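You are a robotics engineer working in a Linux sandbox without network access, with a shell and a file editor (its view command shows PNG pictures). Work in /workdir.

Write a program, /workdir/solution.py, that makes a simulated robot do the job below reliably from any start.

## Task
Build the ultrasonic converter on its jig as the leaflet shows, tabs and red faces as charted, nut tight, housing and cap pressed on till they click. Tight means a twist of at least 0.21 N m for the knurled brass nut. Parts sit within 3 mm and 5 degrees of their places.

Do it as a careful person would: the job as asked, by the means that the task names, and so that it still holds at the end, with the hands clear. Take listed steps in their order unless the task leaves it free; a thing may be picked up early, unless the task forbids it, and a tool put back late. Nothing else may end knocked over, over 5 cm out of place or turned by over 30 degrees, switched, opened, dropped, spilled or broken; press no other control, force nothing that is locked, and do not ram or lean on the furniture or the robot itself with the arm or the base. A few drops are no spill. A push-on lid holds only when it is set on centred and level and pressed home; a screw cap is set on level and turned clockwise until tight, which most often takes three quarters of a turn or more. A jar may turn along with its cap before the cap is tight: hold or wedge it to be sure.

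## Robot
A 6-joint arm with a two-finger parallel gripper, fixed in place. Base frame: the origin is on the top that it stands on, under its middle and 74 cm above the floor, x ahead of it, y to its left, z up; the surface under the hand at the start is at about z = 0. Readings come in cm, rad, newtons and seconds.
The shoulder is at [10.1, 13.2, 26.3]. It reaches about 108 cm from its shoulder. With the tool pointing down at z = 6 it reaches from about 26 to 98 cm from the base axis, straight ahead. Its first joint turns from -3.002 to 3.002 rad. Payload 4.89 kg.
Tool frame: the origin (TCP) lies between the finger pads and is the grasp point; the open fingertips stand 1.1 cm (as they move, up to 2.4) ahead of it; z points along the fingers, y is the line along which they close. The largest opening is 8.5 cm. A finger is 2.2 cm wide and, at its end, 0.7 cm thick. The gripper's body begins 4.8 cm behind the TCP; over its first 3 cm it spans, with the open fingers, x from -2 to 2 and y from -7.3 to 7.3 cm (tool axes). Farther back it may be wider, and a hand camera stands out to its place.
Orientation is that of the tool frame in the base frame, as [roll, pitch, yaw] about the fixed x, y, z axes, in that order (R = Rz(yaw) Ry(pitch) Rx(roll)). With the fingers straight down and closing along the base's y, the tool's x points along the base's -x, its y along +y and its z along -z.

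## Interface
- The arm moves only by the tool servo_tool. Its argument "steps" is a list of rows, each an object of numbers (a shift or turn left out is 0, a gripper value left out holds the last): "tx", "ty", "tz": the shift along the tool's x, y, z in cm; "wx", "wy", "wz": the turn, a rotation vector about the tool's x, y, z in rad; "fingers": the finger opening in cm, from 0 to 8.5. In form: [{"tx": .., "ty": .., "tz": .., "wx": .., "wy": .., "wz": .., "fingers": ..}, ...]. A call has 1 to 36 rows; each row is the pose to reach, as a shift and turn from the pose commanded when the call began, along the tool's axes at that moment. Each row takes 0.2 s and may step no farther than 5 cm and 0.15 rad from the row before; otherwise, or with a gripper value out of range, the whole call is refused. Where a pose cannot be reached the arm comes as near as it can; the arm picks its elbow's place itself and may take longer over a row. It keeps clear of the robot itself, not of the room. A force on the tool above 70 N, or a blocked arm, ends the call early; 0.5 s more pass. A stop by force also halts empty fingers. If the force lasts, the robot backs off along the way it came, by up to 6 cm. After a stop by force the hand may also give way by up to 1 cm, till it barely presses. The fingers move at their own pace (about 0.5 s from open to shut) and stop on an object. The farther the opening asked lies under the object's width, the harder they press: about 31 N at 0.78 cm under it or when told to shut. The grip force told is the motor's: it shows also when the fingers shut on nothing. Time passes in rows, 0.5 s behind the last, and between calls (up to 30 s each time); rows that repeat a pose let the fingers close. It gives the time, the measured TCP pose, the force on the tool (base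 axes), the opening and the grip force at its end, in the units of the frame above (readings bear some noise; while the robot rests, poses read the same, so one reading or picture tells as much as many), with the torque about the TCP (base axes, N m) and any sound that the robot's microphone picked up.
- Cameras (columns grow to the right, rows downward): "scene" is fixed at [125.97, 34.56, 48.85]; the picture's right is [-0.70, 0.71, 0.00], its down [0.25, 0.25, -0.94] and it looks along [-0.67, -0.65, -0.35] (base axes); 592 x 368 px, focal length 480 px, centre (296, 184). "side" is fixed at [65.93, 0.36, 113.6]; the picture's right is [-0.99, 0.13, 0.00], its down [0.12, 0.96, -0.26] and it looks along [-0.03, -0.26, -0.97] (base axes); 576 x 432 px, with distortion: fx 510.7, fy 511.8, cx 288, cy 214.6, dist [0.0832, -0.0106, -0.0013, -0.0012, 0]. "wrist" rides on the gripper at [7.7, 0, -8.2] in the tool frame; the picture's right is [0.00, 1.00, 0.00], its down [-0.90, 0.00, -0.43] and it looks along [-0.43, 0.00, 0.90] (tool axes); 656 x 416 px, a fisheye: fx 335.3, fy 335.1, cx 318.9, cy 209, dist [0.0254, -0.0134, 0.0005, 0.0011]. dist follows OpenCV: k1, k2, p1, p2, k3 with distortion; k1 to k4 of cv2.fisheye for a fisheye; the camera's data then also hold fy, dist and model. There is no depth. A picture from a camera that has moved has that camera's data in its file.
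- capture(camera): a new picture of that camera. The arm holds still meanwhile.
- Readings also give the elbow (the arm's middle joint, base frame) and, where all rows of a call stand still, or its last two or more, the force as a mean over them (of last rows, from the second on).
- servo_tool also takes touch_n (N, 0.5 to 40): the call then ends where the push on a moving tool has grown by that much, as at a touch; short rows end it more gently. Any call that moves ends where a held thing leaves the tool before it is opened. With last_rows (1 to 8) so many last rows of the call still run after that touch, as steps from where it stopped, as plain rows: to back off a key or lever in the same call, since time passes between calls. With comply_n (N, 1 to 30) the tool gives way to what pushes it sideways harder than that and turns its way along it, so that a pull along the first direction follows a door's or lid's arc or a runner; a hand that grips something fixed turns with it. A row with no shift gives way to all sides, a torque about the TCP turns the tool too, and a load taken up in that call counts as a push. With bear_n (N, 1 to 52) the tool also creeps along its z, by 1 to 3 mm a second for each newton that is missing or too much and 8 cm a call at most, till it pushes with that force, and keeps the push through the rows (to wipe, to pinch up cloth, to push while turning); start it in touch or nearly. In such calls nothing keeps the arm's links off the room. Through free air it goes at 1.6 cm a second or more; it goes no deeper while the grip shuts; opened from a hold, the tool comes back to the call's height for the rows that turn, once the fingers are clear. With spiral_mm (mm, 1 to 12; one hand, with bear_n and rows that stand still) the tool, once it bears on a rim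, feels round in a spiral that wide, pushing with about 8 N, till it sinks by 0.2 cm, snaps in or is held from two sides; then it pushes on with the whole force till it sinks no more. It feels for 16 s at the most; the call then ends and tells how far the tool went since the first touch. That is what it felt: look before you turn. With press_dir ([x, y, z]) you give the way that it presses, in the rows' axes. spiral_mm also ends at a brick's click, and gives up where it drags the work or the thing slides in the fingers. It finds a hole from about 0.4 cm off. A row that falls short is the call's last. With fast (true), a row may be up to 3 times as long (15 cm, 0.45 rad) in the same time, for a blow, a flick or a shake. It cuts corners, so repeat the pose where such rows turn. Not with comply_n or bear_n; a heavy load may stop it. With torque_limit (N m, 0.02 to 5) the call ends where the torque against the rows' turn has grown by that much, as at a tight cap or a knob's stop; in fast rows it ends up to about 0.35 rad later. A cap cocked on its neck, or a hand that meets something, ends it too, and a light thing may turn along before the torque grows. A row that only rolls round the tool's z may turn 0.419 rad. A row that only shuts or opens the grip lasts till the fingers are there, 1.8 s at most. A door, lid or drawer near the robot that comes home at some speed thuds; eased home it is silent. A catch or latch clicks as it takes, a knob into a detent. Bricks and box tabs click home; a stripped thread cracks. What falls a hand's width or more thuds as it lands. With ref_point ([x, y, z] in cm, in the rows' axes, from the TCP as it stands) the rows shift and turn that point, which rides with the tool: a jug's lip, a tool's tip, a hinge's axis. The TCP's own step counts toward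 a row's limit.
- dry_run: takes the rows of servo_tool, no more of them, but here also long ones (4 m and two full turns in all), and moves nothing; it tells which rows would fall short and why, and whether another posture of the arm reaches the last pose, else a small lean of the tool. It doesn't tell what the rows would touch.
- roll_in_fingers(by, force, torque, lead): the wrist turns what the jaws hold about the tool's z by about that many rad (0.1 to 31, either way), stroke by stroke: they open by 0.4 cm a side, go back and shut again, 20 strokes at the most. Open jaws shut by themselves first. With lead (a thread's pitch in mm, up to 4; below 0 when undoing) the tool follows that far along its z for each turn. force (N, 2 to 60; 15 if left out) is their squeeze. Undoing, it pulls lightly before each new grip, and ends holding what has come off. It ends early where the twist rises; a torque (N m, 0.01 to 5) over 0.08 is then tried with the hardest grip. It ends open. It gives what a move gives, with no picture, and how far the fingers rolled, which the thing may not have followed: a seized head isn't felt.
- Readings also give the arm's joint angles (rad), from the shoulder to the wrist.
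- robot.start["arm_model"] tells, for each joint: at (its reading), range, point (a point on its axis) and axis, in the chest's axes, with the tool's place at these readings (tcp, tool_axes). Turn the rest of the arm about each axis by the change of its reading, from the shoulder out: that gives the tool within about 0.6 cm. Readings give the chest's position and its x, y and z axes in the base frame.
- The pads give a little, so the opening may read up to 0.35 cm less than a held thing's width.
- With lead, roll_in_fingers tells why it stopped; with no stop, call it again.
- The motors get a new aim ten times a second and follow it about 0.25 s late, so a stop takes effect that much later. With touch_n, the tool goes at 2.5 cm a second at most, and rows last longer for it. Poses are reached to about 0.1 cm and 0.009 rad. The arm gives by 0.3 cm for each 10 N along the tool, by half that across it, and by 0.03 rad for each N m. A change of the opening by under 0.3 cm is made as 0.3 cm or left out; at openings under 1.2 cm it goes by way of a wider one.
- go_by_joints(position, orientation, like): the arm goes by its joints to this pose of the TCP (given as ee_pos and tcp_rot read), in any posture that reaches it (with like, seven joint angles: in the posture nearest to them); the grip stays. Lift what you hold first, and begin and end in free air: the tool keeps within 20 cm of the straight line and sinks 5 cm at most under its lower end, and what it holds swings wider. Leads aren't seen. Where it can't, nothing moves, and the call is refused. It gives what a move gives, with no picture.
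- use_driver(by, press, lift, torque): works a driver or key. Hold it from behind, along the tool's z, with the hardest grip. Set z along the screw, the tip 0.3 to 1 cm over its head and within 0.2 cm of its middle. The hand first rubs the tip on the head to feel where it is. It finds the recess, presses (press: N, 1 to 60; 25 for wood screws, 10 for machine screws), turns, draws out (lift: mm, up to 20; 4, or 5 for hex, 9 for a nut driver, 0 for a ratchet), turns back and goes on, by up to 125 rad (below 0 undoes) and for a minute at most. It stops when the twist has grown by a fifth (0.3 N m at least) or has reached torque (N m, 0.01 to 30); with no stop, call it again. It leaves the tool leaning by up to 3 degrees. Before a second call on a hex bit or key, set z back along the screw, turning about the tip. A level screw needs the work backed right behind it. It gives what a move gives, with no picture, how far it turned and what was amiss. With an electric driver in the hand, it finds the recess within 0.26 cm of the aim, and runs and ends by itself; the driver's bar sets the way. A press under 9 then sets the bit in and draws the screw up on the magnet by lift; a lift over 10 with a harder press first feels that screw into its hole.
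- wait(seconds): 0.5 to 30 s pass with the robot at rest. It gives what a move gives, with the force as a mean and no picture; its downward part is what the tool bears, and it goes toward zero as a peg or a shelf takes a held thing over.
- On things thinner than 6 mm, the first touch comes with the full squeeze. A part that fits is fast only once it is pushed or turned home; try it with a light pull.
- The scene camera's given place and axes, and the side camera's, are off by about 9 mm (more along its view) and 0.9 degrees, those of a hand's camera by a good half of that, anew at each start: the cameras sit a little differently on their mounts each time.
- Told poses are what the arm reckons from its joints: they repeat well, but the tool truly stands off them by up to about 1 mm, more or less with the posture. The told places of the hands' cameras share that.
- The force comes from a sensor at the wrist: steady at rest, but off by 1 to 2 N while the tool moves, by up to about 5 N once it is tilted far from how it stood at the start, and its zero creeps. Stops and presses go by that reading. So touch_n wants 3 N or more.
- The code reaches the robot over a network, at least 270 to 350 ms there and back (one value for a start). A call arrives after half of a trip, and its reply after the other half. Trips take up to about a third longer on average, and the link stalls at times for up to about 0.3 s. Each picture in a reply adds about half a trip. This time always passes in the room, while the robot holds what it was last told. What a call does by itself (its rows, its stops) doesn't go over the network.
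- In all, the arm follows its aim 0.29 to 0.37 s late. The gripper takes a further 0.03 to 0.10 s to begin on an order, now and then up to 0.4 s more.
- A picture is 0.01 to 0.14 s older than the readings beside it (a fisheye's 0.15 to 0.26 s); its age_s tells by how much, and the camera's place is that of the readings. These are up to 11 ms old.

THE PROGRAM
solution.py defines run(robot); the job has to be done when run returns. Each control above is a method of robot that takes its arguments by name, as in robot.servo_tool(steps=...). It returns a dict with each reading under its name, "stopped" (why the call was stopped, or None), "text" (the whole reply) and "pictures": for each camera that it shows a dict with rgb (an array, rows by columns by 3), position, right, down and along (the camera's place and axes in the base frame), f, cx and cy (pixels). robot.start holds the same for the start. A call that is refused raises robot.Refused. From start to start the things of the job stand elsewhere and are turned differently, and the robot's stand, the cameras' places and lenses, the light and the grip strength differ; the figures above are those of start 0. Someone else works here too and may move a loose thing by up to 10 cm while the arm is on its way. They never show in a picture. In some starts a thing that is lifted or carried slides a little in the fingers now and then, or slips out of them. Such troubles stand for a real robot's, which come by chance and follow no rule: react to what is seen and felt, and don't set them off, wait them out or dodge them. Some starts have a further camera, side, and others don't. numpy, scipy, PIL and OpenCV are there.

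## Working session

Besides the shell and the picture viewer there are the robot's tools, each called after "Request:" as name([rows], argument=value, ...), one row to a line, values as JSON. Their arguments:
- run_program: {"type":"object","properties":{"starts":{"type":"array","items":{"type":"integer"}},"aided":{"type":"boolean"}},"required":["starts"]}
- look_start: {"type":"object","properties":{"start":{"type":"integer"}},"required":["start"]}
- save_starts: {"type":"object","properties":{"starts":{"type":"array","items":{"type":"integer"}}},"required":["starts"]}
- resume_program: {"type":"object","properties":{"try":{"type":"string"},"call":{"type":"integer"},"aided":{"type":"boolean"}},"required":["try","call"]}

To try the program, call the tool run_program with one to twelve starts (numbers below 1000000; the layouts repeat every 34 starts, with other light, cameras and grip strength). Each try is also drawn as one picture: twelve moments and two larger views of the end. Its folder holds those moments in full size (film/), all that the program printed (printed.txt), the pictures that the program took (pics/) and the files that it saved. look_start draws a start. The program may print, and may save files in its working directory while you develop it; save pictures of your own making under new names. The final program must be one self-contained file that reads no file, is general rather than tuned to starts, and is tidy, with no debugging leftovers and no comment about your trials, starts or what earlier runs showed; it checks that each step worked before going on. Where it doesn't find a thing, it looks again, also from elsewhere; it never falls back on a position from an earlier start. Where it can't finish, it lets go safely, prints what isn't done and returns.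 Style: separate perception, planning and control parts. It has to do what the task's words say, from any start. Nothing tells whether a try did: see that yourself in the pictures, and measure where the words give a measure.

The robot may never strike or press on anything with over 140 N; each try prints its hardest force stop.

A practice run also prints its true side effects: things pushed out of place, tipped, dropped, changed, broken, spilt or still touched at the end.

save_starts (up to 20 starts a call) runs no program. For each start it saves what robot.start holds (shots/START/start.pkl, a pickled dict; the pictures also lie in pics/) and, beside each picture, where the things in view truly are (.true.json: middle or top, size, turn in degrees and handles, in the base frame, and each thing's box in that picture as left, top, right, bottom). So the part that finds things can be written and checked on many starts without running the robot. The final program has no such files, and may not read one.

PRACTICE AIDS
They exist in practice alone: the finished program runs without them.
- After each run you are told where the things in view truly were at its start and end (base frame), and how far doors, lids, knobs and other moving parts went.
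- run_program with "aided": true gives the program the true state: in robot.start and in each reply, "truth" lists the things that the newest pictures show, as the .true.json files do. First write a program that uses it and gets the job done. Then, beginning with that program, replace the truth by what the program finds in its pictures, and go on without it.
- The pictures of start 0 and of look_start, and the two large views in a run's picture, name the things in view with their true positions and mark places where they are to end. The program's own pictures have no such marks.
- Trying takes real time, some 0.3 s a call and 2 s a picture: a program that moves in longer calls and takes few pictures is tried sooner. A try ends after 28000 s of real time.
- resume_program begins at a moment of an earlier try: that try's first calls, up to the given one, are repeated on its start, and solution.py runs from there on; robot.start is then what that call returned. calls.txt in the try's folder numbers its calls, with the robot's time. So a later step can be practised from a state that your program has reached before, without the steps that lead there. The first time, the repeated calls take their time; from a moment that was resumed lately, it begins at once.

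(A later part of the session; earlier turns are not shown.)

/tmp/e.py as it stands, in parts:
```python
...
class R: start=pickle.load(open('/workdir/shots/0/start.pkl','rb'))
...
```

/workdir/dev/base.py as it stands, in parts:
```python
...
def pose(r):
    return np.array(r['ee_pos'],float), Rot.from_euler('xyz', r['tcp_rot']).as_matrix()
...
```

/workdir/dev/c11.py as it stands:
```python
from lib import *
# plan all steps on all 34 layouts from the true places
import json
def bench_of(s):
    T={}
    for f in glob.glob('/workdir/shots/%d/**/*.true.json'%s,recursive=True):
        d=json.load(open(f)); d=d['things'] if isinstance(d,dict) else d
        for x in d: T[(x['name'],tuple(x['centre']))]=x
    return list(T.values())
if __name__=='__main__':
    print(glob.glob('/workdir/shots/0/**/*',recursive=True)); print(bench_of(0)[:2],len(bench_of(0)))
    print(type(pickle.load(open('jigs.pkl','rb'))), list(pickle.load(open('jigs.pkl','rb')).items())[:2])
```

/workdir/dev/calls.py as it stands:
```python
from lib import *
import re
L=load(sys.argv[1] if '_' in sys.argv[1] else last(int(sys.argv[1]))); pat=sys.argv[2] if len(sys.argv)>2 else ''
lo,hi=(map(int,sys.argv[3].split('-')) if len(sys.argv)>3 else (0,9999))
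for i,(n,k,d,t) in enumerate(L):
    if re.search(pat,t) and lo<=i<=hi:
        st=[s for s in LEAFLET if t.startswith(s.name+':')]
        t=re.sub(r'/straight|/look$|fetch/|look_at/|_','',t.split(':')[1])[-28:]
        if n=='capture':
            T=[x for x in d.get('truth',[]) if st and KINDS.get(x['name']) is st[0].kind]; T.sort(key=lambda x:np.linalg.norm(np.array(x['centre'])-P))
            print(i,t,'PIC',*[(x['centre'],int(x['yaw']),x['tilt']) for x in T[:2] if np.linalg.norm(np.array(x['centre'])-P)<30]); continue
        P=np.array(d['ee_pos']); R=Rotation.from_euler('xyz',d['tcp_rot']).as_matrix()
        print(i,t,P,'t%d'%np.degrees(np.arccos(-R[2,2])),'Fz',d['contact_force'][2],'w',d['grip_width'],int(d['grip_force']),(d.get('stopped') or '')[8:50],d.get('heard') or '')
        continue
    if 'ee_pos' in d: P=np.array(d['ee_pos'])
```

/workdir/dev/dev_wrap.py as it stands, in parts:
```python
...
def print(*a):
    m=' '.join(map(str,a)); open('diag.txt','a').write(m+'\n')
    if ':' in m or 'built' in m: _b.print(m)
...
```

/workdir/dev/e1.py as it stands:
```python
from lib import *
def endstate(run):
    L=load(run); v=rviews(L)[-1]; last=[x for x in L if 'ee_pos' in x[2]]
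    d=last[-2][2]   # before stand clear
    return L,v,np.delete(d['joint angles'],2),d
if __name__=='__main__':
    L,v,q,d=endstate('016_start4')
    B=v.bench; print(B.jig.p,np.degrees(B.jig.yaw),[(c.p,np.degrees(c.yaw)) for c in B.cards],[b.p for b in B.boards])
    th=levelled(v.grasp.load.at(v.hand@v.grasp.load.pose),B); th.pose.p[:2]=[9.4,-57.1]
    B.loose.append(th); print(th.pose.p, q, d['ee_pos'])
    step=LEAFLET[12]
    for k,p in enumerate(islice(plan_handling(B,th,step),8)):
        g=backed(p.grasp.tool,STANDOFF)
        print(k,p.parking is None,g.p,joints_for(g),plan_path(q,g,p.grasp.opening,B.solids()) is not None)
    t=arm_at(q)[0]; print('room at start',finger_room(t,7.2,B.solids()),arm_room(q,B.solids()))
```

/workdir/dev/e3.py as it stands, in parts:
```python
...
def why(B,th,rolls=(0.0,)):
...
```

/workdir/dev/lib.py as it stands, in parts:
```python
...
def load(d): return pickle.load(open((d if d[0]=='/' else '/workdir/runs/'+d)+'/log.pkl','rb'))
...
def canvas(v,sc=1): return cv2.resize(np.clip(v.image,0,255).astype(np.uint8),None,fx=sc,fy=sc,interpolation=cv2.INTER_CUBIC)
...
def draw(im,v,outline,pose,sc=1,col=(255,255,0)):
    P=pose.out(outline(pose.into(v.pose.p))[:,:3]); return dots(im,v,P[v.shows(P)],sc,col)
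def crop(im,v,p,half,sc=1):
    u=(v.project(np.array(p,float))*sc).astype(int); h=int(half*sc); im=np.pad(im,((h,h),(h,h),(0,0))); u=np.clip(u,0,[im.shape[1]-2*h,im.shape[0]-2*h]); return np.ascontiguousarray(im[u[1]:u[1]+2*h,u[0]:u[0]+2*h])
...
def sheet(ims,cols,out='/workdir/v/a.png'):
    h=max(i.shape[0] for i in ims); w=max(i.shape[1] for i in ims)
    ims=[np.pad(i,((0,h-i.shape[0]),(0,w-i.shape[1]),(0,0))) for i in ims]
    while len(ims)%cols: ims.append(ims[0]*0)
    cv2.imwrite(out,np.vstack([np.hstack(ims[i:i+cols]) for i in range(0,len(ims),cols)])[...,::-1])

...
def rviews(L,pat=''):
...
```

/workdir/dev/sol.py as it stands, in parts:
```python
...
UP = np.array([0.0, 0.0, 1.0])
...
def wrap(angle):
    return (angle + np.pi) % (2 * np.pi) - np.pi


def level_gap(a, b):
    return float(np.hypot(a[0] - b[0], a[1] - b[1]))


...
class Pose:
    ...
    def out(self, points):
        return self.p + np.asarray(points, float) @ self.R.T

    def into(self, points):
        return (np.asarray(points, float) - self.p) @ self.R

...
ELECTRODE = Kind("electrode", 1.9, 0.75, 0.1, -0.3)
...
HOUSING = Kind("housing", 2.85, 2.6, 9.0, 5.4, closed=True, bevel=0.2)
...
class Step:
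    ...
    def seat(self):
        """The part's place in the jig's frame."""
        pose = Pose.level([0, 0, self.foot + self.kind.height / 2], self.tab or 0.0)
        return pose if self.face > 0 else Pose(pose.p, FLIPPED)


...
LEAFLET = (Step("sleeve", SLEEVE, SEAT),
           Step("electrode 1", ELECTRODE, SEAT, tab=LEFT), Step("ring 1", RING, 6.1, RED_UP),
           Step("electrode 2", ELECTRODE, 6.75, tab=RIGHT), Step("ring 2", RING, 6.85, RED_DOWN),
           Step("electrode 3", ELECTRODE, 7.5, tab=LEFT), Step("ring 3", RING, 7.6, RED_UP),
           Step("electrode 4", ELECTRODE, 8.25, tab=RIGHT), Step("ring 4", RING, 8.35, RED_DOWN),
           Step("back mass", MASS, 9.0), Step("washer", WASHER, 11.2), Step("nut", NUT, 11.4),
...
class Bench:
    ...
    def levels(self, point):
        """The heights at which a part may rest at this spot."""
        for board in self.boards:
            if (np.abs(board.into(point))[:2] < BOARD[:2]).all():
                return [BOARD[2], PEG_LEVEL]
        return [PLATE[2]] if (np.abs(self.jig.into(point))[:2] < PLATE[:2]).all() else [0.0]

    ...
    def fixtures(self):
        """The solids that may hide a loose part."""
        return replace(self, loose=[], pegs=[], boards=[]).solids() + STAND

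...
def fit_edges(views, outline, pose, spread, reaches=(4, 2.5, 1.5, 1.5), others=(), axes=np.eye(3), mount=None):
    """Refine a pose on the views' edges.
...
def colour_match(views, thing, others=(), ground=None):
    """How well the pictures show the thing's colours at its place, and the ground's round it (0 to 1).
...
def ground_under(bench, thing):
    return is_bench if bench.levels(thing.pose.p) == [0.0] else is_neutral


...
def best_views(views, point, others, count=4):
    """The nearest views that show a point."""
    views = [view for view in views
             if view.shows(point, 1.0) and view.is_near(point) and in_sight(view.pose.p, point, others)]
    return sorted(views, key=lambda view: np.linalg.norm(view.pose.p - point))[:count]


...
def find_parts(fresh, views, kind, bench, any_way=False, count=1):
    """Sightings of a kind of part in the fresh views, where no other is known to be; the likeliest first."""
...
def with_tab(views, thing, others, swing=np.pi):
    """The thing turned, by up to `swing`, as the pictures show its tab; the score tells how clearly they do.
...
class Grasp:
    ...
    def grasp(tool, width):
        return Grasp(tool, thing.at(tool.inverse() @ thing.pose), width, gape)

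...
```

View /workdir/v/a.png

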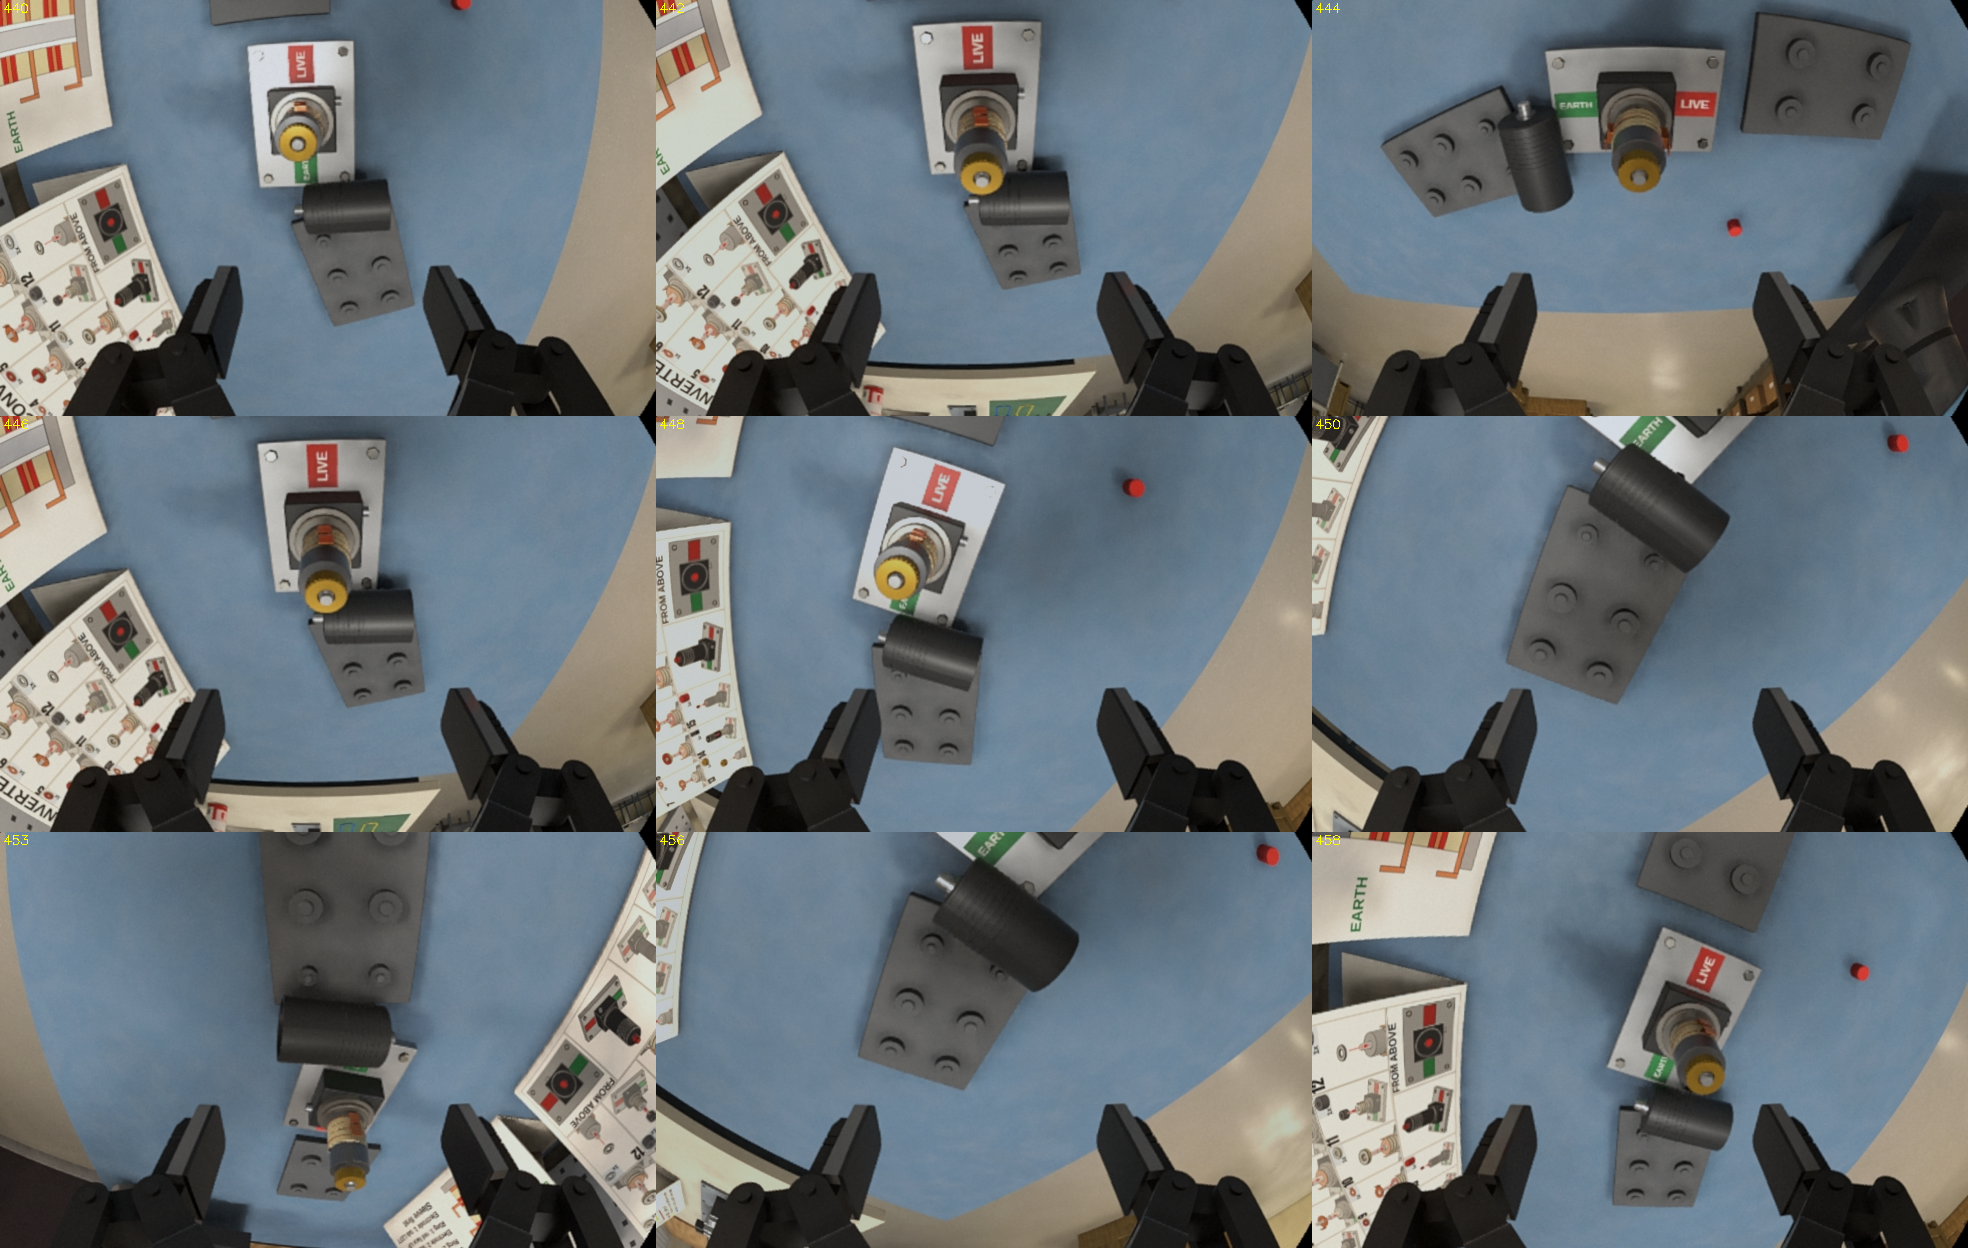

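```bash
cd /workdir/dev; cat > f3.py <<'E'
from e3 import *
import sol
L=load('017_start30'); V=[v for v in rviews(L) if v.index in(450,453,456)]
B=V[-1].bench
S=find_parts(V,V,HOUSING,B,True)
for s in S[:5]:
    th=s.thing; others=B.fixtures(); vs=best_views(V,th.pose.p+UP,others)
    f=fit_edges(vs,partial(part_outline,HOUSING),th.pose,(1,1,.3,.2,.2,.2),(2,1.5),others)
    print('%.2f'%s.score,th.pose.p,th.pose.axis,B.levels(th.pose.p),'sup %.2f'%f.support,'col',colour_match(vs,th,others),colour_match(vs,th,others,ground_under(B,th)))
th=S[0].thing
sheet([crop(draw(canvas(v,3),v,partial(part_outline,HOUSING),th.pose,3),v,th.pose.p,100,3) for v in V],3)
E
python f3.py
```

```text
0.11 [ 62.5 -22.4   3.9] [1.   0.02 0.  ] [1.05, 2.0] sup 0.14 col 0.9299489798280465 0.9027309609062499
0.11 [ 64.32 -23.16   4.85] [-0.91 -0.42 -0.  ] [1.05, 2.0] sup 0.13 col 0.9040104200202232 0.8673133467991888
0.10 [ 64.3  -23.05   4.2 ] [-0.91 -0.42 -0.01] [1.05, 2.0] sup 0.12 col 0.8974250962629038 0.8712535150644257
0.09 [ 68.53 -23.49   3.79] [ 0.98  0.21 -0.05] [1.05, 2.0] sup 0.11 col 0.7915852505545067 0.7547673319240646
0.08 [ 68.35 -19.99   3.9 ] [ 0.96  0.27 -0.  ] [1.05, 2.0] sup 0.12 col 0.8227286403721813 0.7232358745597314
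```

View /workdir/v/a.png

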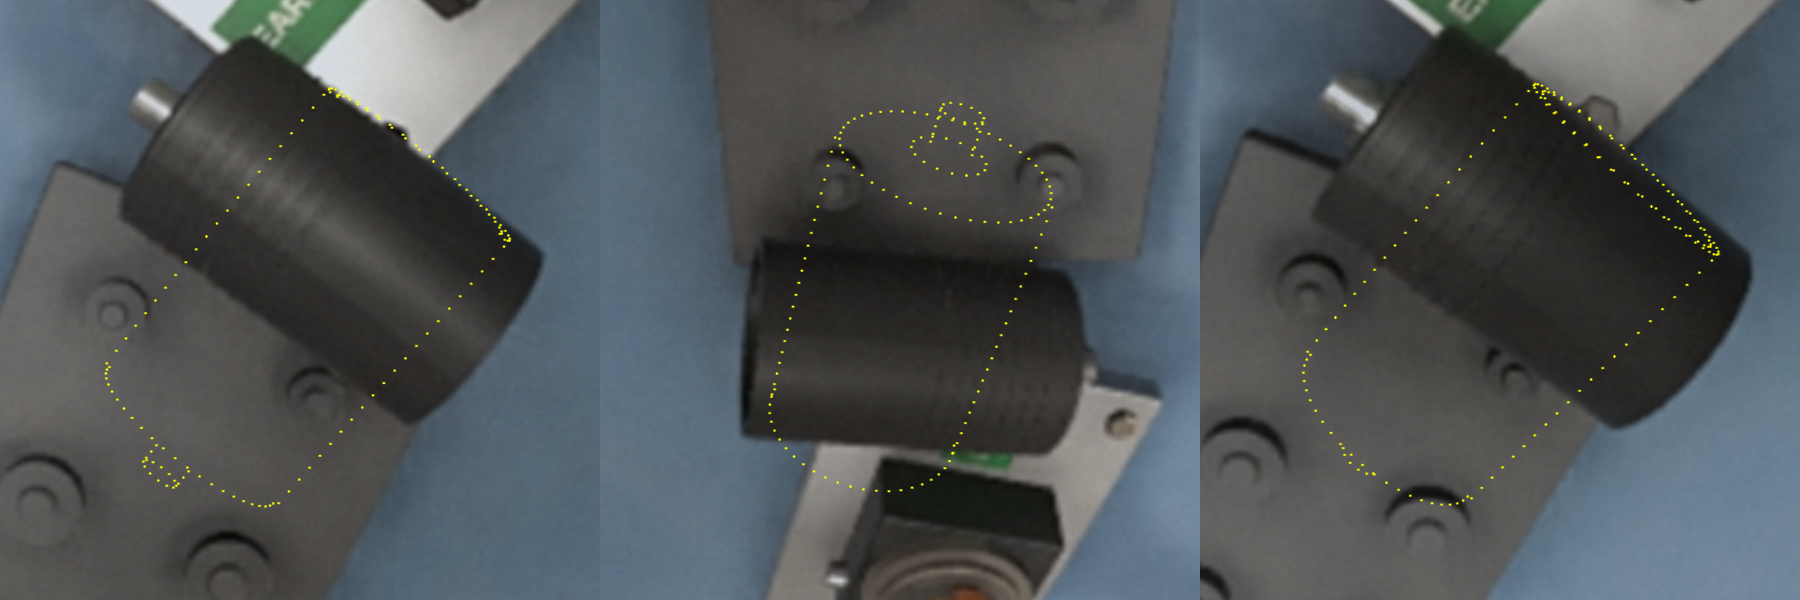

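```bash
cd /workdir/dev; cat ../runs/017_start26/diag.txt; cat > f4.py <<'E'
from e3 import *
L=load('017_start26'); V=[v for v in rviews(L) if v.index>192]
for v in V: print(v.index,v.tag.split('/')[-4:],v.pose.p,[(t.pose.p,t.pose.axis,t.pose.R[:,0]) for t in v.bench.loose if t.kind is ELECTRODE])
B=V[-1].bench
VV=V[1:4]
S=find_parts(VV,VV,ELECTRODE,replace(B,loose=[t for t in B.loose if t.kind is not ELECTRODE]),True)
th=with_tab(VV,S[0].thing,B.fixtures()).thing
print(S[0].score,th.pose.p,th.pose.R)
why(B,th)
sheet([crop(draw(canvas(v,5),v,partial(part_outline,ELECTRODE),th.pose,5),v,th.pose.p,60,5) for v in VV],3)
E
python f4.py
```

```text
sleeve 0.69 [ 0.02 -0.02 -0.01] [ 0.12 -0.  ]
electrode 1 0.46 [ 0.05  0.03 -0.  ] [  0.14 112.43]
electrode 1 0.77 [0.05 0.03 0.01] [0.15 1.16]
ring 1 0.77 [-0.   -0.04  0.02] [0.17 0.  ]
electrode 2 0.59 [-0.03 -0.06  0.01] [  0.18 -34.65]
electrode 2 0.74 [-0.02 -0.06  0.02] [ 0.19 -2.35]
ring 2 0.73 [-0.    0.03  0.  ] [0.13 0.  ]
electrode 3 0.65 [ 0.04  0.02 -0.03] [0.1  0.85]
ring 3 0.77 [ 0.03 -0.01  0.03] [ 0.06 -0.  ]
electrode 4: it slipped out of the fingers
Stopped at the electrode 4: the hand can't get at it. Not done: electrode 4, ring 4, back mass, washer, nut, housing, cap.
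195 ['_stock', 'search', 'look_at', 'look'] [ 25.74 -23.2   32.17] []
197 ['_take_stock', 'examine', 'look_at', 'look'] [ 34.91 -26.11  20.91] []
199 ['_take_stock', 'examine', 'look_at', 'look'] [ 41.44 -35.45  19.  ] []
201 ['_take_stock', 'examine', 'look_at', 'look'] [ 30.14 -26.06  19.  ] []
203 ['_stock', 'search', 'look_at', 'look'] [ 31.23 -25.96  32.2 ] []
205 ['_take_stock', 'examine', 'look_at', 'look'] [ 34.92 -26.18  20.91] []
207 ['_take_stock', 'examine', 'look_at', 'look'] [ 41.36 -35.43  18.99] []
209 ['_take_stock', 'examine', 'look_at', 'look'] [ 30.17 -26.09  19.15] []
211 ['_stock', 'search', 'look_at', 'look'] [ 31.27 -25.83  32.17] []
213 ['_take_stock', 'examine', 'look_at', 'look'] [ 34.91 -26.16  20.79] []
215 ['_take_stock', 'examine', 'look_at', 'look'] [ 41.44 -35.39  19.02] []
217 ['_take_stock', 'examine', 'look_at', 'look'] [ 30.08 -26.01  18.93] []
0.543637895730048 [ 39.82 -25.71   0.83] [[ 0.76 -0.55  0.36]
 [ 0.59  0.81  0.  ]
 [-0.3   0.21  0.93]]
0 {'self': 2}
10 {'self': 2}
-10 {'self': 2}
20 {'self': 1, 'closed': 1}
-20 {'closed': 1, 'self': 1}
30 {'self': 1, 'closed': 1}
-30 {'closed': 1, 'self': 1}
40 {'self': 1, 'closed': 1}
-40 {'closed': 1, 'self': 1}
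50 {}
-50 {}
60 {}
-60 {}
70 {}
-70 {}
```

View /workdir/v/a.png

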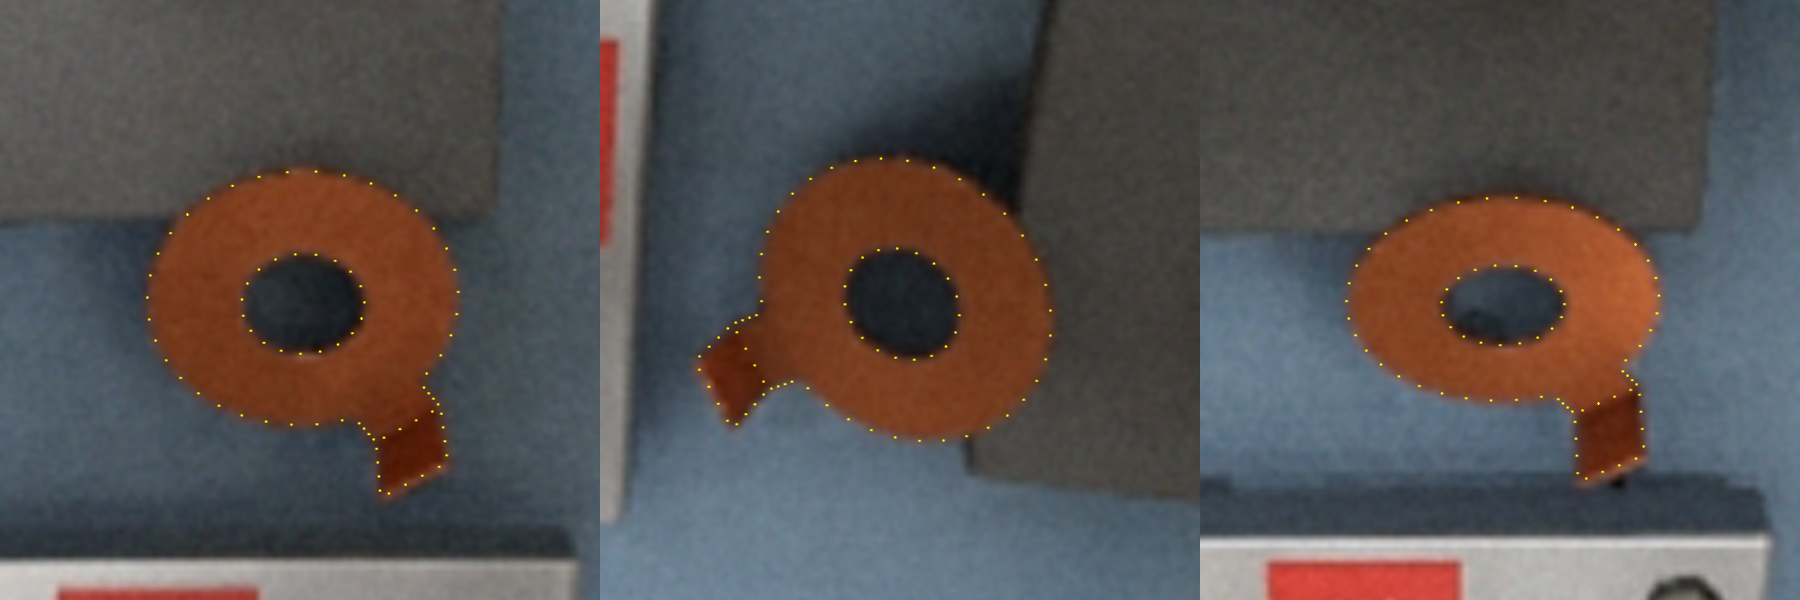

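```bash
cd /workdir/dev; cat e9.py; cat e10.py; cat e7.py; cat c12.py
```

```text
from lib import *
from multiprocessing import Pool
def one(run):
    L=load(run); R=[];H=[]
    for v in rviews(L,'^electrode'):
        T=[x for x in v.truth if x['name']=='copper electrode']
        st=[s for s in LEAFLET if v.tag.startswith(s.name+':')][0]
        if ('inspect' in v.tag or 'is_home' in v.tag):
            seat=v.bench.jig@st.seat
            T=[x for x in T if abs(x['centre'][2]-0.57-st.foot)<0.15 and level_gap(x['centre'],seat.p)<0.5]
            if not T: continue
            others=replace(v.bench,loose=[]).solids()
            b=fit_part([v],Thing(ELECTRODE,seat),(0.1,0.1,0.04,0.005,0.005,1e-3),others)
            s=with_tab([v],b.thing,others); e=v.pose.p-seat.p
            R.append((abs(np.degrees(wrap(bearing(e)-seat.yaw))),np.degrees(np.arctan2(np.hypot(*e[:2]),e[2])),np.degrees(wrap(s.thing.pose.yaw-np.radians(T[0]['yaw']))),s.score))
            if abs(R[-1][2])>5 and R[-1][0]<165: print(run,v.index,st.name,np.array(R[-1]),len(T))
        elif 'aim/check_load' in v.tag and v.grasp.width<2 and T:
            h=v.grasp.load.at(v.hand@v.grasp.load.pose); f=fit_held(v,h).thing
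            x=min(T,key=lambda x:np.linalg.norm(np.array(x['centre'])-h.pose.p-0.55*UP)); ty=np.radians(x['yaw'])
            c=v.hand.into(f.pose.p); tip=v.hand.out([0,0,c[2]])
            H.append((np.sign(c[0]),np.degrees(wrap(f.pose.yaw-ty)),np.degrees(wrap(bearing(tip-f.pose.p)-ty)),np.degrees(wrap(h.pose.yaw-ty))))
    return R,H
if __name__=='__main__':
    res=Pool(2).map(one,sys.argv[1:]); R=np.array([r for a,b in res for r in a]); H=np.array([h for a,b in res for h in b])
    for lo,hi in ((0,15),(15,45),(45,110),(110,165),(165,181)):
        for a,b in ((0,22),(22,60)):
            r=R[(R[:,0]>=lo)&(R[:,0]<hi)&(R[:,1]>=a)&(R[:,1]<b)]
            if len(r): g=abs(r[:,2])<5; print('az',lo,hi,'el',a,b,'n',len(r),'bad',(~g).sum(),'rms %.2f'%np.sqrt(np.mean(r[g,2]**2)) if g.any() else '', 'score good %.2f'%r[g,3].mean() if g.any() else '','bad',r[~g,3][:5])
    for s in (1,-1): h=H[H[:,0]==s]; print(s,len(h),np.sqrt((h[:,1:]**2).mean(0)),abs(h[:,1:]).max(0))
from lib import *
for run in sys.argv[1:]:
    L=load(run); hist={}
    V=rviews(L,'inspect|is_home')
    for v in V:
        J=v.bench.jig
        for x in v.truth:
            if x['name']=='copper electrode' and level_gap(x['centre'],J.p)<0.6:
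                k=int(round((x['centre'][2]-6.6)/0.75)); e=int(round(np.degrees(wrap(2*(np.radians(x['yaw'])-J.yaw))/2)))
                h=hist.setdefault(k,[])
                if not h or h[-1][1]!=e: h.append((v.tag.split(':')[0].replace('electrode ','e').replace('ring ','r')[:4],e))
    print(run[4:],'%.1f'%np.degrees(J.yaw),' | '.join(' '.join('%s:%d'%p for p in hist[k]) for k in sorted(hist)))
from lib import *
# electrode yaw history: true yaw and estimated yaw at each picture
for run in sys.argv[1:]:
    L=load(run); V=rviews(L,'^electrode')
    out={}
    for v in V:
        T=[x for x in v.truth if x['name']=='copper electrode']
        tag=v.tag.split('/')[-2] if '/' in v.tag else ''
        if v.grasp is None or not T: continue
        h=v.hand@v.grasp.load.pose
        x=min(T,key=lambda x:np.linalg.norm(np.array(x['centre'])-h.p-0.55*UP))
        rel=np.degrees(wrap(2*(np.radians(x['yaw'])-v.hand.yaw))/2)
        est=np.degrees(wrap(2*(h.yaw-v.hand.yaw))/2)
        out.setdefault(v.tag.split(':')[0],[]).append('%s %.0f/%.0f(t%d)'%(tag[:6],rel,est,x['tilt']))
    print(run[4:],' | '.join(' '.join(o[:4]) for o in out.values()).replace('_take ','T').replace('check_ ','A').replace('_stack ','S'))
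from c11 import *
JG=pickle.load(open('jigs.pkl','rb'))
for s in map(int,sys.argv[1:]):
    T=bench_of(s); J=Pose.level(JG[s][1],JG[s][2]); B=Bench(J); t0=time.time()
    B.loose=[true_thing(x) for x in T if x['name'] in KINDS]
    for x in T:
        if 'board' in x['name']: B.boards.append(Pose.level([*x['centre'][:2],0],np.radians(x['yaw'])))
        if x['name'] in('leaflet','stack chart'):
            y=J.yaw+wrap(2*(np.radians(x['yaw'])-J.yaw))/2; B.cards.append(Pose.level([*x['centre'][:2],0],y)@Pose.level([0,-9.65,0]))
    out=[]
    for st in LEAFLET:
        C=[t for t in B.loose if t.kind is st.kind and t.pose.axis[2]*st.face>-0.5]
        if not C: out.append('-'); continue
        t=C[0]; o=''
        for k in range(3):
            p=next(plan_handling(B,t,st),None)
            if p is None: o+='FAIL'; break
            o+='%d%s'%(round(np.degrees(np.arcsin(p.grasp.tool.R[2,0]))),'' if p.grasp.gape>1 else 'n')
            if p.seat is not None: B.built.append(t.at(J@p.seat)); break
            t.pose=p.parking; o+='>'
        B.loose.remove(t); out.append(o)
    print(s,len(B.cards),' '.join(out),'%.0fs'%(time.time()-t0),flush=True)
```

```bash
cd /workdir/dev; cat > f5.py <<'E'
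from lib import *
rows=[]
for run in sys.argv[1:]:
    L=load(run); V=rviews(L,'^electrode')
    for a,v in enumerate(V):
        if not v.tag.endswith('_stack/look') or v.grasp.width>2: continue
        st=[s for s in LEAFLET if v.tag.startswith(s.name+':')][0]; J=v.bench.jig; seat=J@st.seat
        def tr(w):
            T=[x for x in w.truth if x['name']=='copper electrode' and level_gap(x['centre'],J.p)<0.8]
            x=max(T,key=lambda x:x['centre'][2]); return np.degrees(wrap(np.radians(x['yaw'])-seat.yaw)),x
        try: h,_=tr(V[a-1]); s,x=tr(v); r,y=tr(V[a+1])
        except ValueError: continue
        # hand
        tip=seat.into(v.hand.out([0,0,2.4])); hy=np.degrees(wrap(2*(v.hand.yaw-seat.yaw))/2)
        tip0=seat.into(V[a-1].hand.out([0,0,2.4])); hy0=np.degrees(wrap(2*(V[a-1].hand.yaw-seat.yaw))/2)
        print(run[4:],st.name[-1],'face %+d'%np.sign(v.grasp.load.pose.p[0]),'hover true %5.1f hand %5.1f | before release true %5.1f hand %5.1f tip-lat %5.1f tilt %d z %.2f| after %5.1f'%(h,hy0,s,hy,np.degrees(tip[1]/2.4),x['tilt'],x['centre'][2]-y['centre'][2],r))
        rows.append((h,hy0,s,hy,np.degrees(tip[1]/2.4),r))
R=np.array(rows); print(R.mean(0),R.std(0)); print(np.corrcoef(R.T))
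E
python f5.py $(ls ../runs | grep ^017)
```

```text
start13 1 face -1 hover true  -2.8 hand   0.2 | before release true  -0.8 hand   2.1 tip-lat   4.1 tilt 1 z 0.00| after  -0.8
start13 2 face +1 hover true  -1.8 hand  -3.4 | before release true  -1.8 hand  -3.4 tip-lat  -4.6 tilt 0 z 0.10| after  -1.8
start13 3 face -1 hover true   1.2 hand   3.2 | before release true   1.2 hand   2.6 tip-lat   4.7 tilt 1 z 0.00| after   1.2
start13 4 face +1 hover true  -0.8 hand  -4.0 | before release true  -0.8 hand  -4.0 tip-lat  -6.0 tilt 0 z 0.10| after  -0.8
start14 1 face -1 hover true  -1.8 hand  -0.2 | before release true   0.2 hand   2.0 tip-lat   4.8 tilt 1 z 0.00| after   0.2
start14 2 face +1 hover true  -0.8 hand  -2.3 | before release true  -1.8 hand  -2.8 tip-lat  -5.8 tilt 0 z 0.10| after  -1.8
start14 3 face -1 hover true   3.2 hand  -0.2 | before release true   2.2 hand  -0.6 tip-lat   5.1 tilt 1 z 0.00| after   2.2
start14 4 face +1 hover true  -0.8 hand  -4.2 | before release true  -0.8 hand  -4.8 tip-lat  -4.6 tilt 1 z 0.10| after  -0.8
start15 1 face +1 hover true   1.8 hand   0.1 | before release true  -0.2 hand  -2.3 tip-lat  -1.5 tilt 0 z 0.10| after  -1.2
start15 2 face +1 hover true  -0.2 hand   0.2 | before release true  -0.2 hand  -0.5 tip-lat   0.0 tilt 0 z 0.20| after  -0.2
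start15 3 face +1 hover true  -0.2 hand  -0.5 | before release true  -0.2 hand  -0.5 tip-lat  -0.2 tilt 1 z 0.10| after  -0.2
start15 4 face +1 hover true  -1.2 hand  -0.1 | before release true  -1.2 hand  -0.8 tip-lat  -3.3 tilt 0 z 0.10| after  -1.2
start17 1 face -1 hover true   0.5 hand  -0.1 | before release true  -1.5 hand  -2.9 tip-lat  -4.8 tilt 0 z 0.00| after  -1.5
start17 2 face +1 hover true   2.5 hand  -0.0 | before release true  -0.5 hand  -3.2 tip-lat   2.8 tilt 1 z 0.20| after  -0.5
start17 3 face -1 hover true  -2.5 hand  -0.3 | before release true  -1.5 hand   0.9 tip-lat  -2.0 tilt 1 z 0.20| after  -1.5
start17 4 face +1 hover true   0.5 hand   2.6 | before release true  -0.5 hand   2.1 tip-lat   3.0 tilt 1 z 0.20| after  -0.5
start18 1 face +1 hover true   1.9 hand   0.5 | before release true   0.9 hand  -0.0 tip-lat   4.6 tilt 0 z 0.10| after   0.9
start18 2 face +1 hover true   0.9 hand   3.2 | before release true   0.9 hand   3.1 tip-lat  -1.7 tilt 1 z 0.10| after   0.9
start18 3 face +1 hover true   0.9 hand   3.9 | before release true  -0.1 hand   3.4 tip-lat   4.7 tilt 0 z 0.10| after   0.9
start18 4 face +1 hover true  -1.1 hand  -3.8 | before release true  -1.1 hand  -4.4 tip-lat  -5.5 tilt 1 z 0.10| after  -1.1
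start20 1 face -1 hover true   1.1 hand   0.0 | before release true   1.1 hand  -1.2 tip-lat   2.6 tilt 10 z 0.70| after   1.1
start20 2 face +1 hover true  -0.9 hand   0.0 | before release true  -0.9 hand   0.0 tip-lat  -2.2 tilt 0 z 0.10| after  -0.9
start20 3 face -1 hover true   0.1 hand  -0.5 | before release true   2.1 hand   0.9 tip-lat   4.9 tilt 1 z 0.00| after   2.1
start20 4 face +1 hover true   1.1 hand   0.0 | before release true   1.1 hand   0.1 tip-lat   1.2 tilt 1 z 0.10| after   1.1
start22 1 face +1 hover true  -1.1 hand  -2.3 | before release true   1.9 hand   0.0 tip-lat   4.2 tilt 0 z 0.10| after   1.9
start22 2 face +1 hover true   0.9 hand   2.8 | before release true   1.9 hand   4.0 tip-lat   0.3 tilt 2 z 0.10| after   1.9
start22 3 face +1 hover true  -1.1 hand   0.2 | before release true  -2.1 hand  -1.0 tip-lat   2.2 tilt 0 z 0.00| after  -2.1
start22 4 face +1 hover true   0.9 hand  -0.1 | before release true  -0.1 hand  -1.8 tip-lat  -3.5 tilt 1 z 0.10| after  -1.1
start23 1 face -1 hover true  -1.9 hand   0.0 | before release true  -2.9 hand  -1.8 tip-lat  -4.0 tilt 1 z 0.10| after  -2.9
start23 1 face -1 hover true   1.1 hand   0.1 | before release true  -1.9 hand  -2.5 tip-lat  -0.7 tilt 0 z 0.10| after  -1.9
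start23 2 face +1 hover true   2.1 hand   4.2 | before release true   2.1 hand   3.6 tip-lat   2.4 tilt 1 z 0.10| after   2.1
start23 3 face -1 hover true   0.1 hand   0.3 | before release true  -1.9 hand  -0.1 tip-lat  -3.0 tilt 11 z 0.30| after  -9.9
start23 3 face -1 hover true   0.1 hand   0.4 | before release true  -2.9 hand  -2.1 tip-lat  -3.9 tilt 0 z 0.10| after  -2.9
start23 4 face +1 hover true   4.1 hand   2.6 | before release true   2.1 hand   1.0 tip-lat   1.8 tilt 0 z 0.10| after   2.1
start24 1 face -1 hover true  -1.9 hand  -0.4 | before release true  -1.9 hand  -1.0 tip-lat   0.6 tilt 1 z 0.00| after  -1.9
start24 2 face +1 hover true  -0.9 hand  -0.6 | before release true  -1.9 hand  -1.1 tip-lat  -4.4 tilt 0 z 0.10| after  -1.9
start26 1 face +1 hover true   1.2 hand   0.0 | before release true   1.2 hand  -0.5 tip-lat   3.8 tilt 1 z 0.00| after   1.2
start26 2 face +1 hover true   1.2 hand  -0.5 | before release true  -1.8 hand  -3.2 tip-lat  -5.4 tilt 0 z 0.10| after  -1.8
start26 3 face +1 hover true  -1.8 hand  -5.9 | before release true   1.2 hand  -2.9 tip-lat   3.3 tilt 1 z 0.00| after   1.2
start30 1 face +1 hover true  -0.8 hand   0.4 | before release true  -1.8 hand  -0.4 tip-lat  -2.3 tilt 3 z 0.10| after  -1.8
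start30 2 face +1 hover true   1.2 hand   3.8 | before release true   1.2 hand   3.8 tip-lat   2.2 tilt 0 z 0.10| after   1.2
start30 3 face +1 hover true   0.2 hand  -0.0 | before release true  -0.8 hand  -2.2 tip-lat  -3.5 tilt 0 z 0.00| after  -0.8
start30 4 face +1 hover true   1.2 hand  -0.1 | before release true   0.2 hand  -0.2 tip-lat   0.9 tilt 1 z 0.10| after   0.2
start33 1 face -1 hover true   2.1 hand   0.1 | before release true  -0.9 hand  -2.8 tip-lat  -1.4 tilt 1 z 0.00| after  -0.9
start33 2 face +1 hover true   1.1 hand   0.1 | before release true   1.1 hand   1.0 tip-lat   2.7 tilt 3 z 0.20| after   1.1
start33 3 face -1 hover true  -1.9 hand   0.1 | before release true  -3.9 hand  -2.6 tip-lat  -3.3 tilt 6 z 0.20| after  -3.9
start33 3 face -1 hover true   1.1 hand  -0.2 | before release true  -1.9 hand  -2.7 tip-lat  -2.5 tilt 0 z 0.00| after  -1.9
start33 4 face +1 hover true  -1.9 hand  -0.1 | before release true   0.1 hand   1.6 tip-lat  -0.8 tilt 1 z 0.10| after   0.1
[ 0.13 -0.01 -0.37 -0.58 -0.3  -0.56] [1.54 2.03 1.51 2.26 3.46 2.03]
[[1.   0.48 0.51 0.14 0.29 0.37]
 [0.48 1.   0.26 0.77 0.37 0.2 ]
 [0.51 0.26 1.   0.55 0.69 0.82]
 [0.14 0.77 0.55 1.   0.61 0.42]
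 [0.29 0.37 0.69 0.61 1.   0.6 ]
 [0.37 0.2  0.82 0.42 0.6  1.  ]]
```

```bash
cd /workdir/dev; python e10.py $(ls ../runs | grep ^017); python calls.py 017_start13 'nut:.*screw/?$' | tail -2; python - <<'E'
from lib import *
for r in ('017_start13','017_start14','017_start20'):
  L=load(r)
  for n,k,d,t in L:
    if n=='roll_in_fingers' and d.get('stopped'): print(k,d['text'].split('chest axes')[1][50:],d['wrist_torque'])
E
```

```text
start13 -90.2 e1:-1 | e2:-2 | e3:1 | e4:-1 r4:-2
start14 -90.2 e1:0 | e2:-2 | e3:2 | e4:-1 nut:-2
start15 -179.8 e1:-1 | e2:0 nut:-1 | e3:0 nut:-2 | e4:-1 nut:-4
start17 -89.5 e1:-1 | e2:0 | e3:-1 r3:0 | e4:0
start18 -179.9 e1:1 | e2:1 | e3:1 | e4:-1
start20 -90.1 e1:1 | e2:-1 | e3:2 | e4:1
start22 -134.9 e1:2 | e2:2 | e3:-2 | e4:-1 nut:-2
start23 -90.1 e1:-3 e1:-2 | e2:2 | e3:-10 e3:-3 | e4:2
start24 -90.1 e1:-2 | e2:-2
start26 179.8 e1:1 | e2:-2 | e3:1
start30 179.8 e1:-2 | e2:1 | e3:-1 r3:-2 e4:-1 | e4:0
start33 -90.1 e1:-1 | e2:1 | e3:-4 e3:-2 | e4:0
285 bring/screwon/tighten/screw [ 27.61 -44.06  13.93] t1 Fz -0.3 w 4.15 0  
287 bring/screwon/tighten/screw [ 27.6  -44.06  13.93] t1 Fz -0.7 w 4.15 0 t at the wrist rose to the torque asked fo 
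{'by': 12.566370614359172, 'force': 20, 'torque': 0.33, 'lead': 1.5} 0]]
fingers rolled: 0.122
strokes: 2
stopped: the twist at the wrist rose to the torque asked for [0.03, 0.04, 0.02]
{'by': 12.566370614359172, 'force': 20, 'torque': 0.33, 'lead': 1.5} 0]]
fingers rolled: 0.175
strokes: 2
stopped: the twist at the wrist rose to the torque asked for [0.0, -0.17, 0.0]
{'by': 12.566370614359172, 'force': 20, 'torque': 0.33, 'lead': 1.5} 0]]
fingers rolled: 0.454
strokes: 2
stopped: the twist at the wrist rose to the torque asked for [0.11, -0.07, -0.01]
```

```bash
cd /workdir/runs; cat 018_start18/printed.txt; cat 019_start13/printed.txt; cd ../dev; python calls.py 017_start30 'nut:' | head -60
```

```text
start [ 51.08 -27.47  14.98] [0.3, 0.2, -0.4] 2.75  None None
down [ 51.08 -27.44  14.02] [0.4, -0.8, 0.8] 2.75 stopped in row 18: the force on the tool changed by as much  None None
up [ 51.08 -27.45  14.46] [2.8, 1.1, -1.7] 2.75  None None
down [ 51.08 -27.49  14.02] [0.2, -0.1, -0.3] 2.75 stopped in row 12: the force on the tool changed by as much  None None
open [ 51.08 -27.48  14.02] [0.4, -0.1, -0.7] 4.28  None None
screw [ 51.   -27.44  14.07] [0.2, 0.2, -0.5] 4.15  None 12.566
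start [ 27.61 -44.03  15.02] [0.8, -0.3, 0.0] 2.72  None None
down [ 27.61 -44.04  15.01] [0.3, -0.6, 0.1] 2.72 stopped in row 4: the force on the tool changed by as much a None None
up [ 27.61 -44.04  15.01] [0.4, -0.3, -0.3] 2.72 stopped in row 5: the force on the tool changed by as much a None None
down [ 27.61 -44.04  15.02] [0.5, -0.6, -0.1] 2.72 stopped in row 5: the force on the tool changed by as much a None None
open [ 27.61 -44.04  15.01] [0.0, -0.8, -0.3] 4.35  None None
screw [ 27.61 -44.08  14.65] [0.4, -0.3, -0.6] 4.15  None 12.566
259 bring/travel [ 93.81 -29.72   9.39] t9 Fz -0.2 w 4.28 0  
260 bring/isthere PIC ([94.9, -28.8, 0.6], 124, 0)
261 bring/take/reachin [ 94.5  -29.15   5.16] t10 Fz -0.3 w 4.28 0  
262 bring/take/reachin [ 94.83 -28.85   2.58] t9 Fz 0.1 w 4.28 0  
263 bring/take/fingers [ 94.83 -28.86   2.59] t9 Fz 0.1 w 2.72 18  
264 bring/take PIC ([94.9, -28.7, 0.6], 124, 0)
265 bring/take [ 94.06 -29.52   9.49] t10 Fz -1.7 w 2.72 18  
266 bring/park/travel [63.34 -6.62  5.65] t10 Fz 0.0 w 2.72 18  
267 bring/park/checkload PIC ([63.2, -6.6, 3.7], -121, 0)
268 bring/park [63.19 -6.64  3.42] t8 Fz -0.1 w 2.72 19  
269 bring/park/lower/shift [63.19 -6.65  2.58] t8 Fz 0.7 w 2.72 18 in row 14: the force on the tool changed b 
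270 bring/park/lower/shift [63.2  -6.65  2.68] t8 Fz -0.3 w 2.72 18  
271 ing/park/lower/letgo/fingers [63.2  -6.65  2.67] t8 Fz 0.2 w 4.28 0  
272 bring/park/lower [64.2  -7.04  9.6 ] t8 Fz -0.1 w 4.28 0  
273 bring/travel [63.08 -6.44  9.69] t0 Fz -0.4 w 4.28 0  
274 bring/isthere PIC ([63.1, -6.6, 0.6], -123, 0)
275 bring/take/reachin [63.11 -6.56  5.06] t0 Fz -0.1 w 4.24 0  
276 bring/take/reachin [63.12 -6.5   2.61] t0 Fz 0.0 w 4.24 0  
277 bring/take/fingers [63.12 -6.5   2.61] t0 Fz -0.1 w 2.72 18  
278 bring/take PIC ([63.1, -6.5, 0.6], -123, 0)
279 bring/take [63.18 -6.48  9.62] t0 Fz -1.2 w 2.72 18  
280 bring/aim/travel [ 51.03 -27.51  18.11] t0 Fz -0.4 w 2.72 18  
281 bring/aim [ 51.01 -27.4   16.55] t0 Fz -0.2 w 2.72 19  
282 bring/aim/checkload PIC ([51.1, -27.4, 14.2], -105, 2)
283 bring/screwon/threadon [ 51.14 -27.57  15.99] t1 Fz 0.1 w 2.72 19 in row 3: the force on the tool changed by 
284 ng/screwon/threadon/feeldown [ 51.14 -27.58  15.99] t1 Fz 0.3 w 2.72 18 in row 3: the force on the tool changed by 
285 ewon/threadon/feeldown/shift [ 51.13 -27.59  16.28] t1 Fz -0.8 w 2.72 18  
286 ng/screwon/threadon/feeldown [ 51.22 -27.54  16.27] t1 Fz -0.9 w 2.72 18  
287 ng/screwon/threadon/feeldown [ 51.22 -27.54  15.99] t1 Fz 0.1 w 2.72 18 in row 7: the force on the tool changed by 
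288 ewon/threadon/feeldown/shift [ 51.21 -27.54  16.27] t1 Fz -1.3 w 2.72 18  
289 ng/screwon/threadon/feeldown [ 50.97 -27.58  16.25] t1 Fz -0.9 w 2.72 18  
290 ng/screwon/threadon/feeldown [ 50.98 -27.59  15.88] t1 Fz -0.4 w 2.72 18 in row 9: the force on the tool changed by 
291 ewon/threadon/feeldown/shift [ 50.97 -27.58  16.18] t1 Fz -1.1 w 2.72 19  
292 ng/screwon/threadon/feeldown [ 51.17 -27.47  16.25] t1 Fz -0.9 w 2.72 18  
293 ng/screwon/threadon/feeldown [ 51.19 -27.5   16.  ] t1 Fz 0.4 w 2.72 18 in row 6: the force on the tool changed by 
294 ewon/threadon/feeldown/shift [ 51.17 -27.49  16.26] t1 Fz -1.0 w 2.72 18  
295 ng/screwon/threadon/feeldown [ 51.14 -27.6   16.26] t1 Fz -1.0 w 2.72 19  
296 ng/screwon/threadon/feeldown [ 51.07 -27.64  16.  ] t1 Fz -0.2 w 2.72 18 in row 7: the force on the tool changed by 
297 ewon/threadon/feeldown/shift [ 51.09 -27.67  16.27] t1 Fz -1.0 w 2.72 19  
298 ng/screwon/threadon/feeldown [ 51.11 -27.51  16.25] t1 Fz -0.7 w 2.72 18  
299 ng/screwon/threadon/feeldown [ 51.12 -27.52  15.98] t1 Fz 0.3 w 2.72 18 in row 7: the force on the tool changed by 
300 ewon/threadon/feeldown/shift [ 51.1  -27.51  16.27] t1 Fz -1.0 w 2.72 18  
301 ng/screwon/threadon/feeldown [ 51.16 -27.6   16.26] t1 Fz -1.0 w 2.72 18  
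302 ng/screwon/threadon/feeldown [ 51.17 -27.61  15.98] t1 Fz 0.4 w 2.72 18 in row 7: the force on the tool changed by 
303 ewon/threadon/feeldown/shift [ 51.17 -27.61  16.27] t1 Fz -0.8 w 2.72 18  
304 ng/screwon/threadon/feeldown [ 51.22 -27.47  16.23] t1 Fz -0.8 w 2.72 19  
305 ng/screwon/threadon/feeldown [ 51.28 -27.49  15.97] t1 Fz -0.1 w 2.72 18 in row 7: the force on the tool changed by 
306 ewon/threadon/feeldown/shift [ 51.26 -27.47  16.23] t1 Fz -1.1 w 2.72 18  
307 ng/screwon/threadon/feeldown [ 50.99 -27.63  16.22] t1 Fz -1.2 w 2.72 18  
308 ng/screwon/threadon/feeldown [ 51.   -27.63  15.88] t1 Fz -0.5 w 2.72 19 in row 9: the force on the tool changed by 
309 ewon/threadon/feeldown/shift [ 50.98 -27.64  16.18] t1 Fz -1.2 w 2.72 17  
310 ng/screwon/threadon/feeldown [ 51.19 -27.42  16.24] t1 Fz -0.8 w 2.72 19  
311 ng/screwon/threadon/feeldown [ 51.21 -27.42  15.94] t1 Fz 0.3 w 2.72 18 in row 6: the force on the tool changed by 
312 ewon/threadon/feeldown/shift [ 51.21 -27.41  16.24] t1 Fz -1.1 w 2.72 19  
313 ng/screwon/threadon/feeldown [ 51.03 -27.77  16.23] t1 Fz -1.0 w 2.72 18  
314 ng/screwon/threadon/feeldown [ 51.1  -27.7   15.94] t1 Fz 0.2 w 2.72 18 in row 7: the force on the tool changed by 
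315 ewon/threadon/feeldown/shift [ 51.07 -27.7   16.23] t1 Fz -1.3 w 2.72 18  
316 ng/screwon/threadon/feeldown [ 50.98 -27.51  16.21] t1 Fz -1.0 w 2.72 18  
317 ng/screwon/threadon/feeldown [ 50.97 -27.52  15.76] t1 Fz -0.7 w 2.68 18 in row 10: the force on the tool changed b 
318 ewon/threadon/feeldown/shift [ 51.04 -27.47  16.08] t1 Fz -1.2 w 2.68 18  Exception ignored on flushing sys.stdout:
BrokenPipeError: [Errno 32] Broken pipe
```

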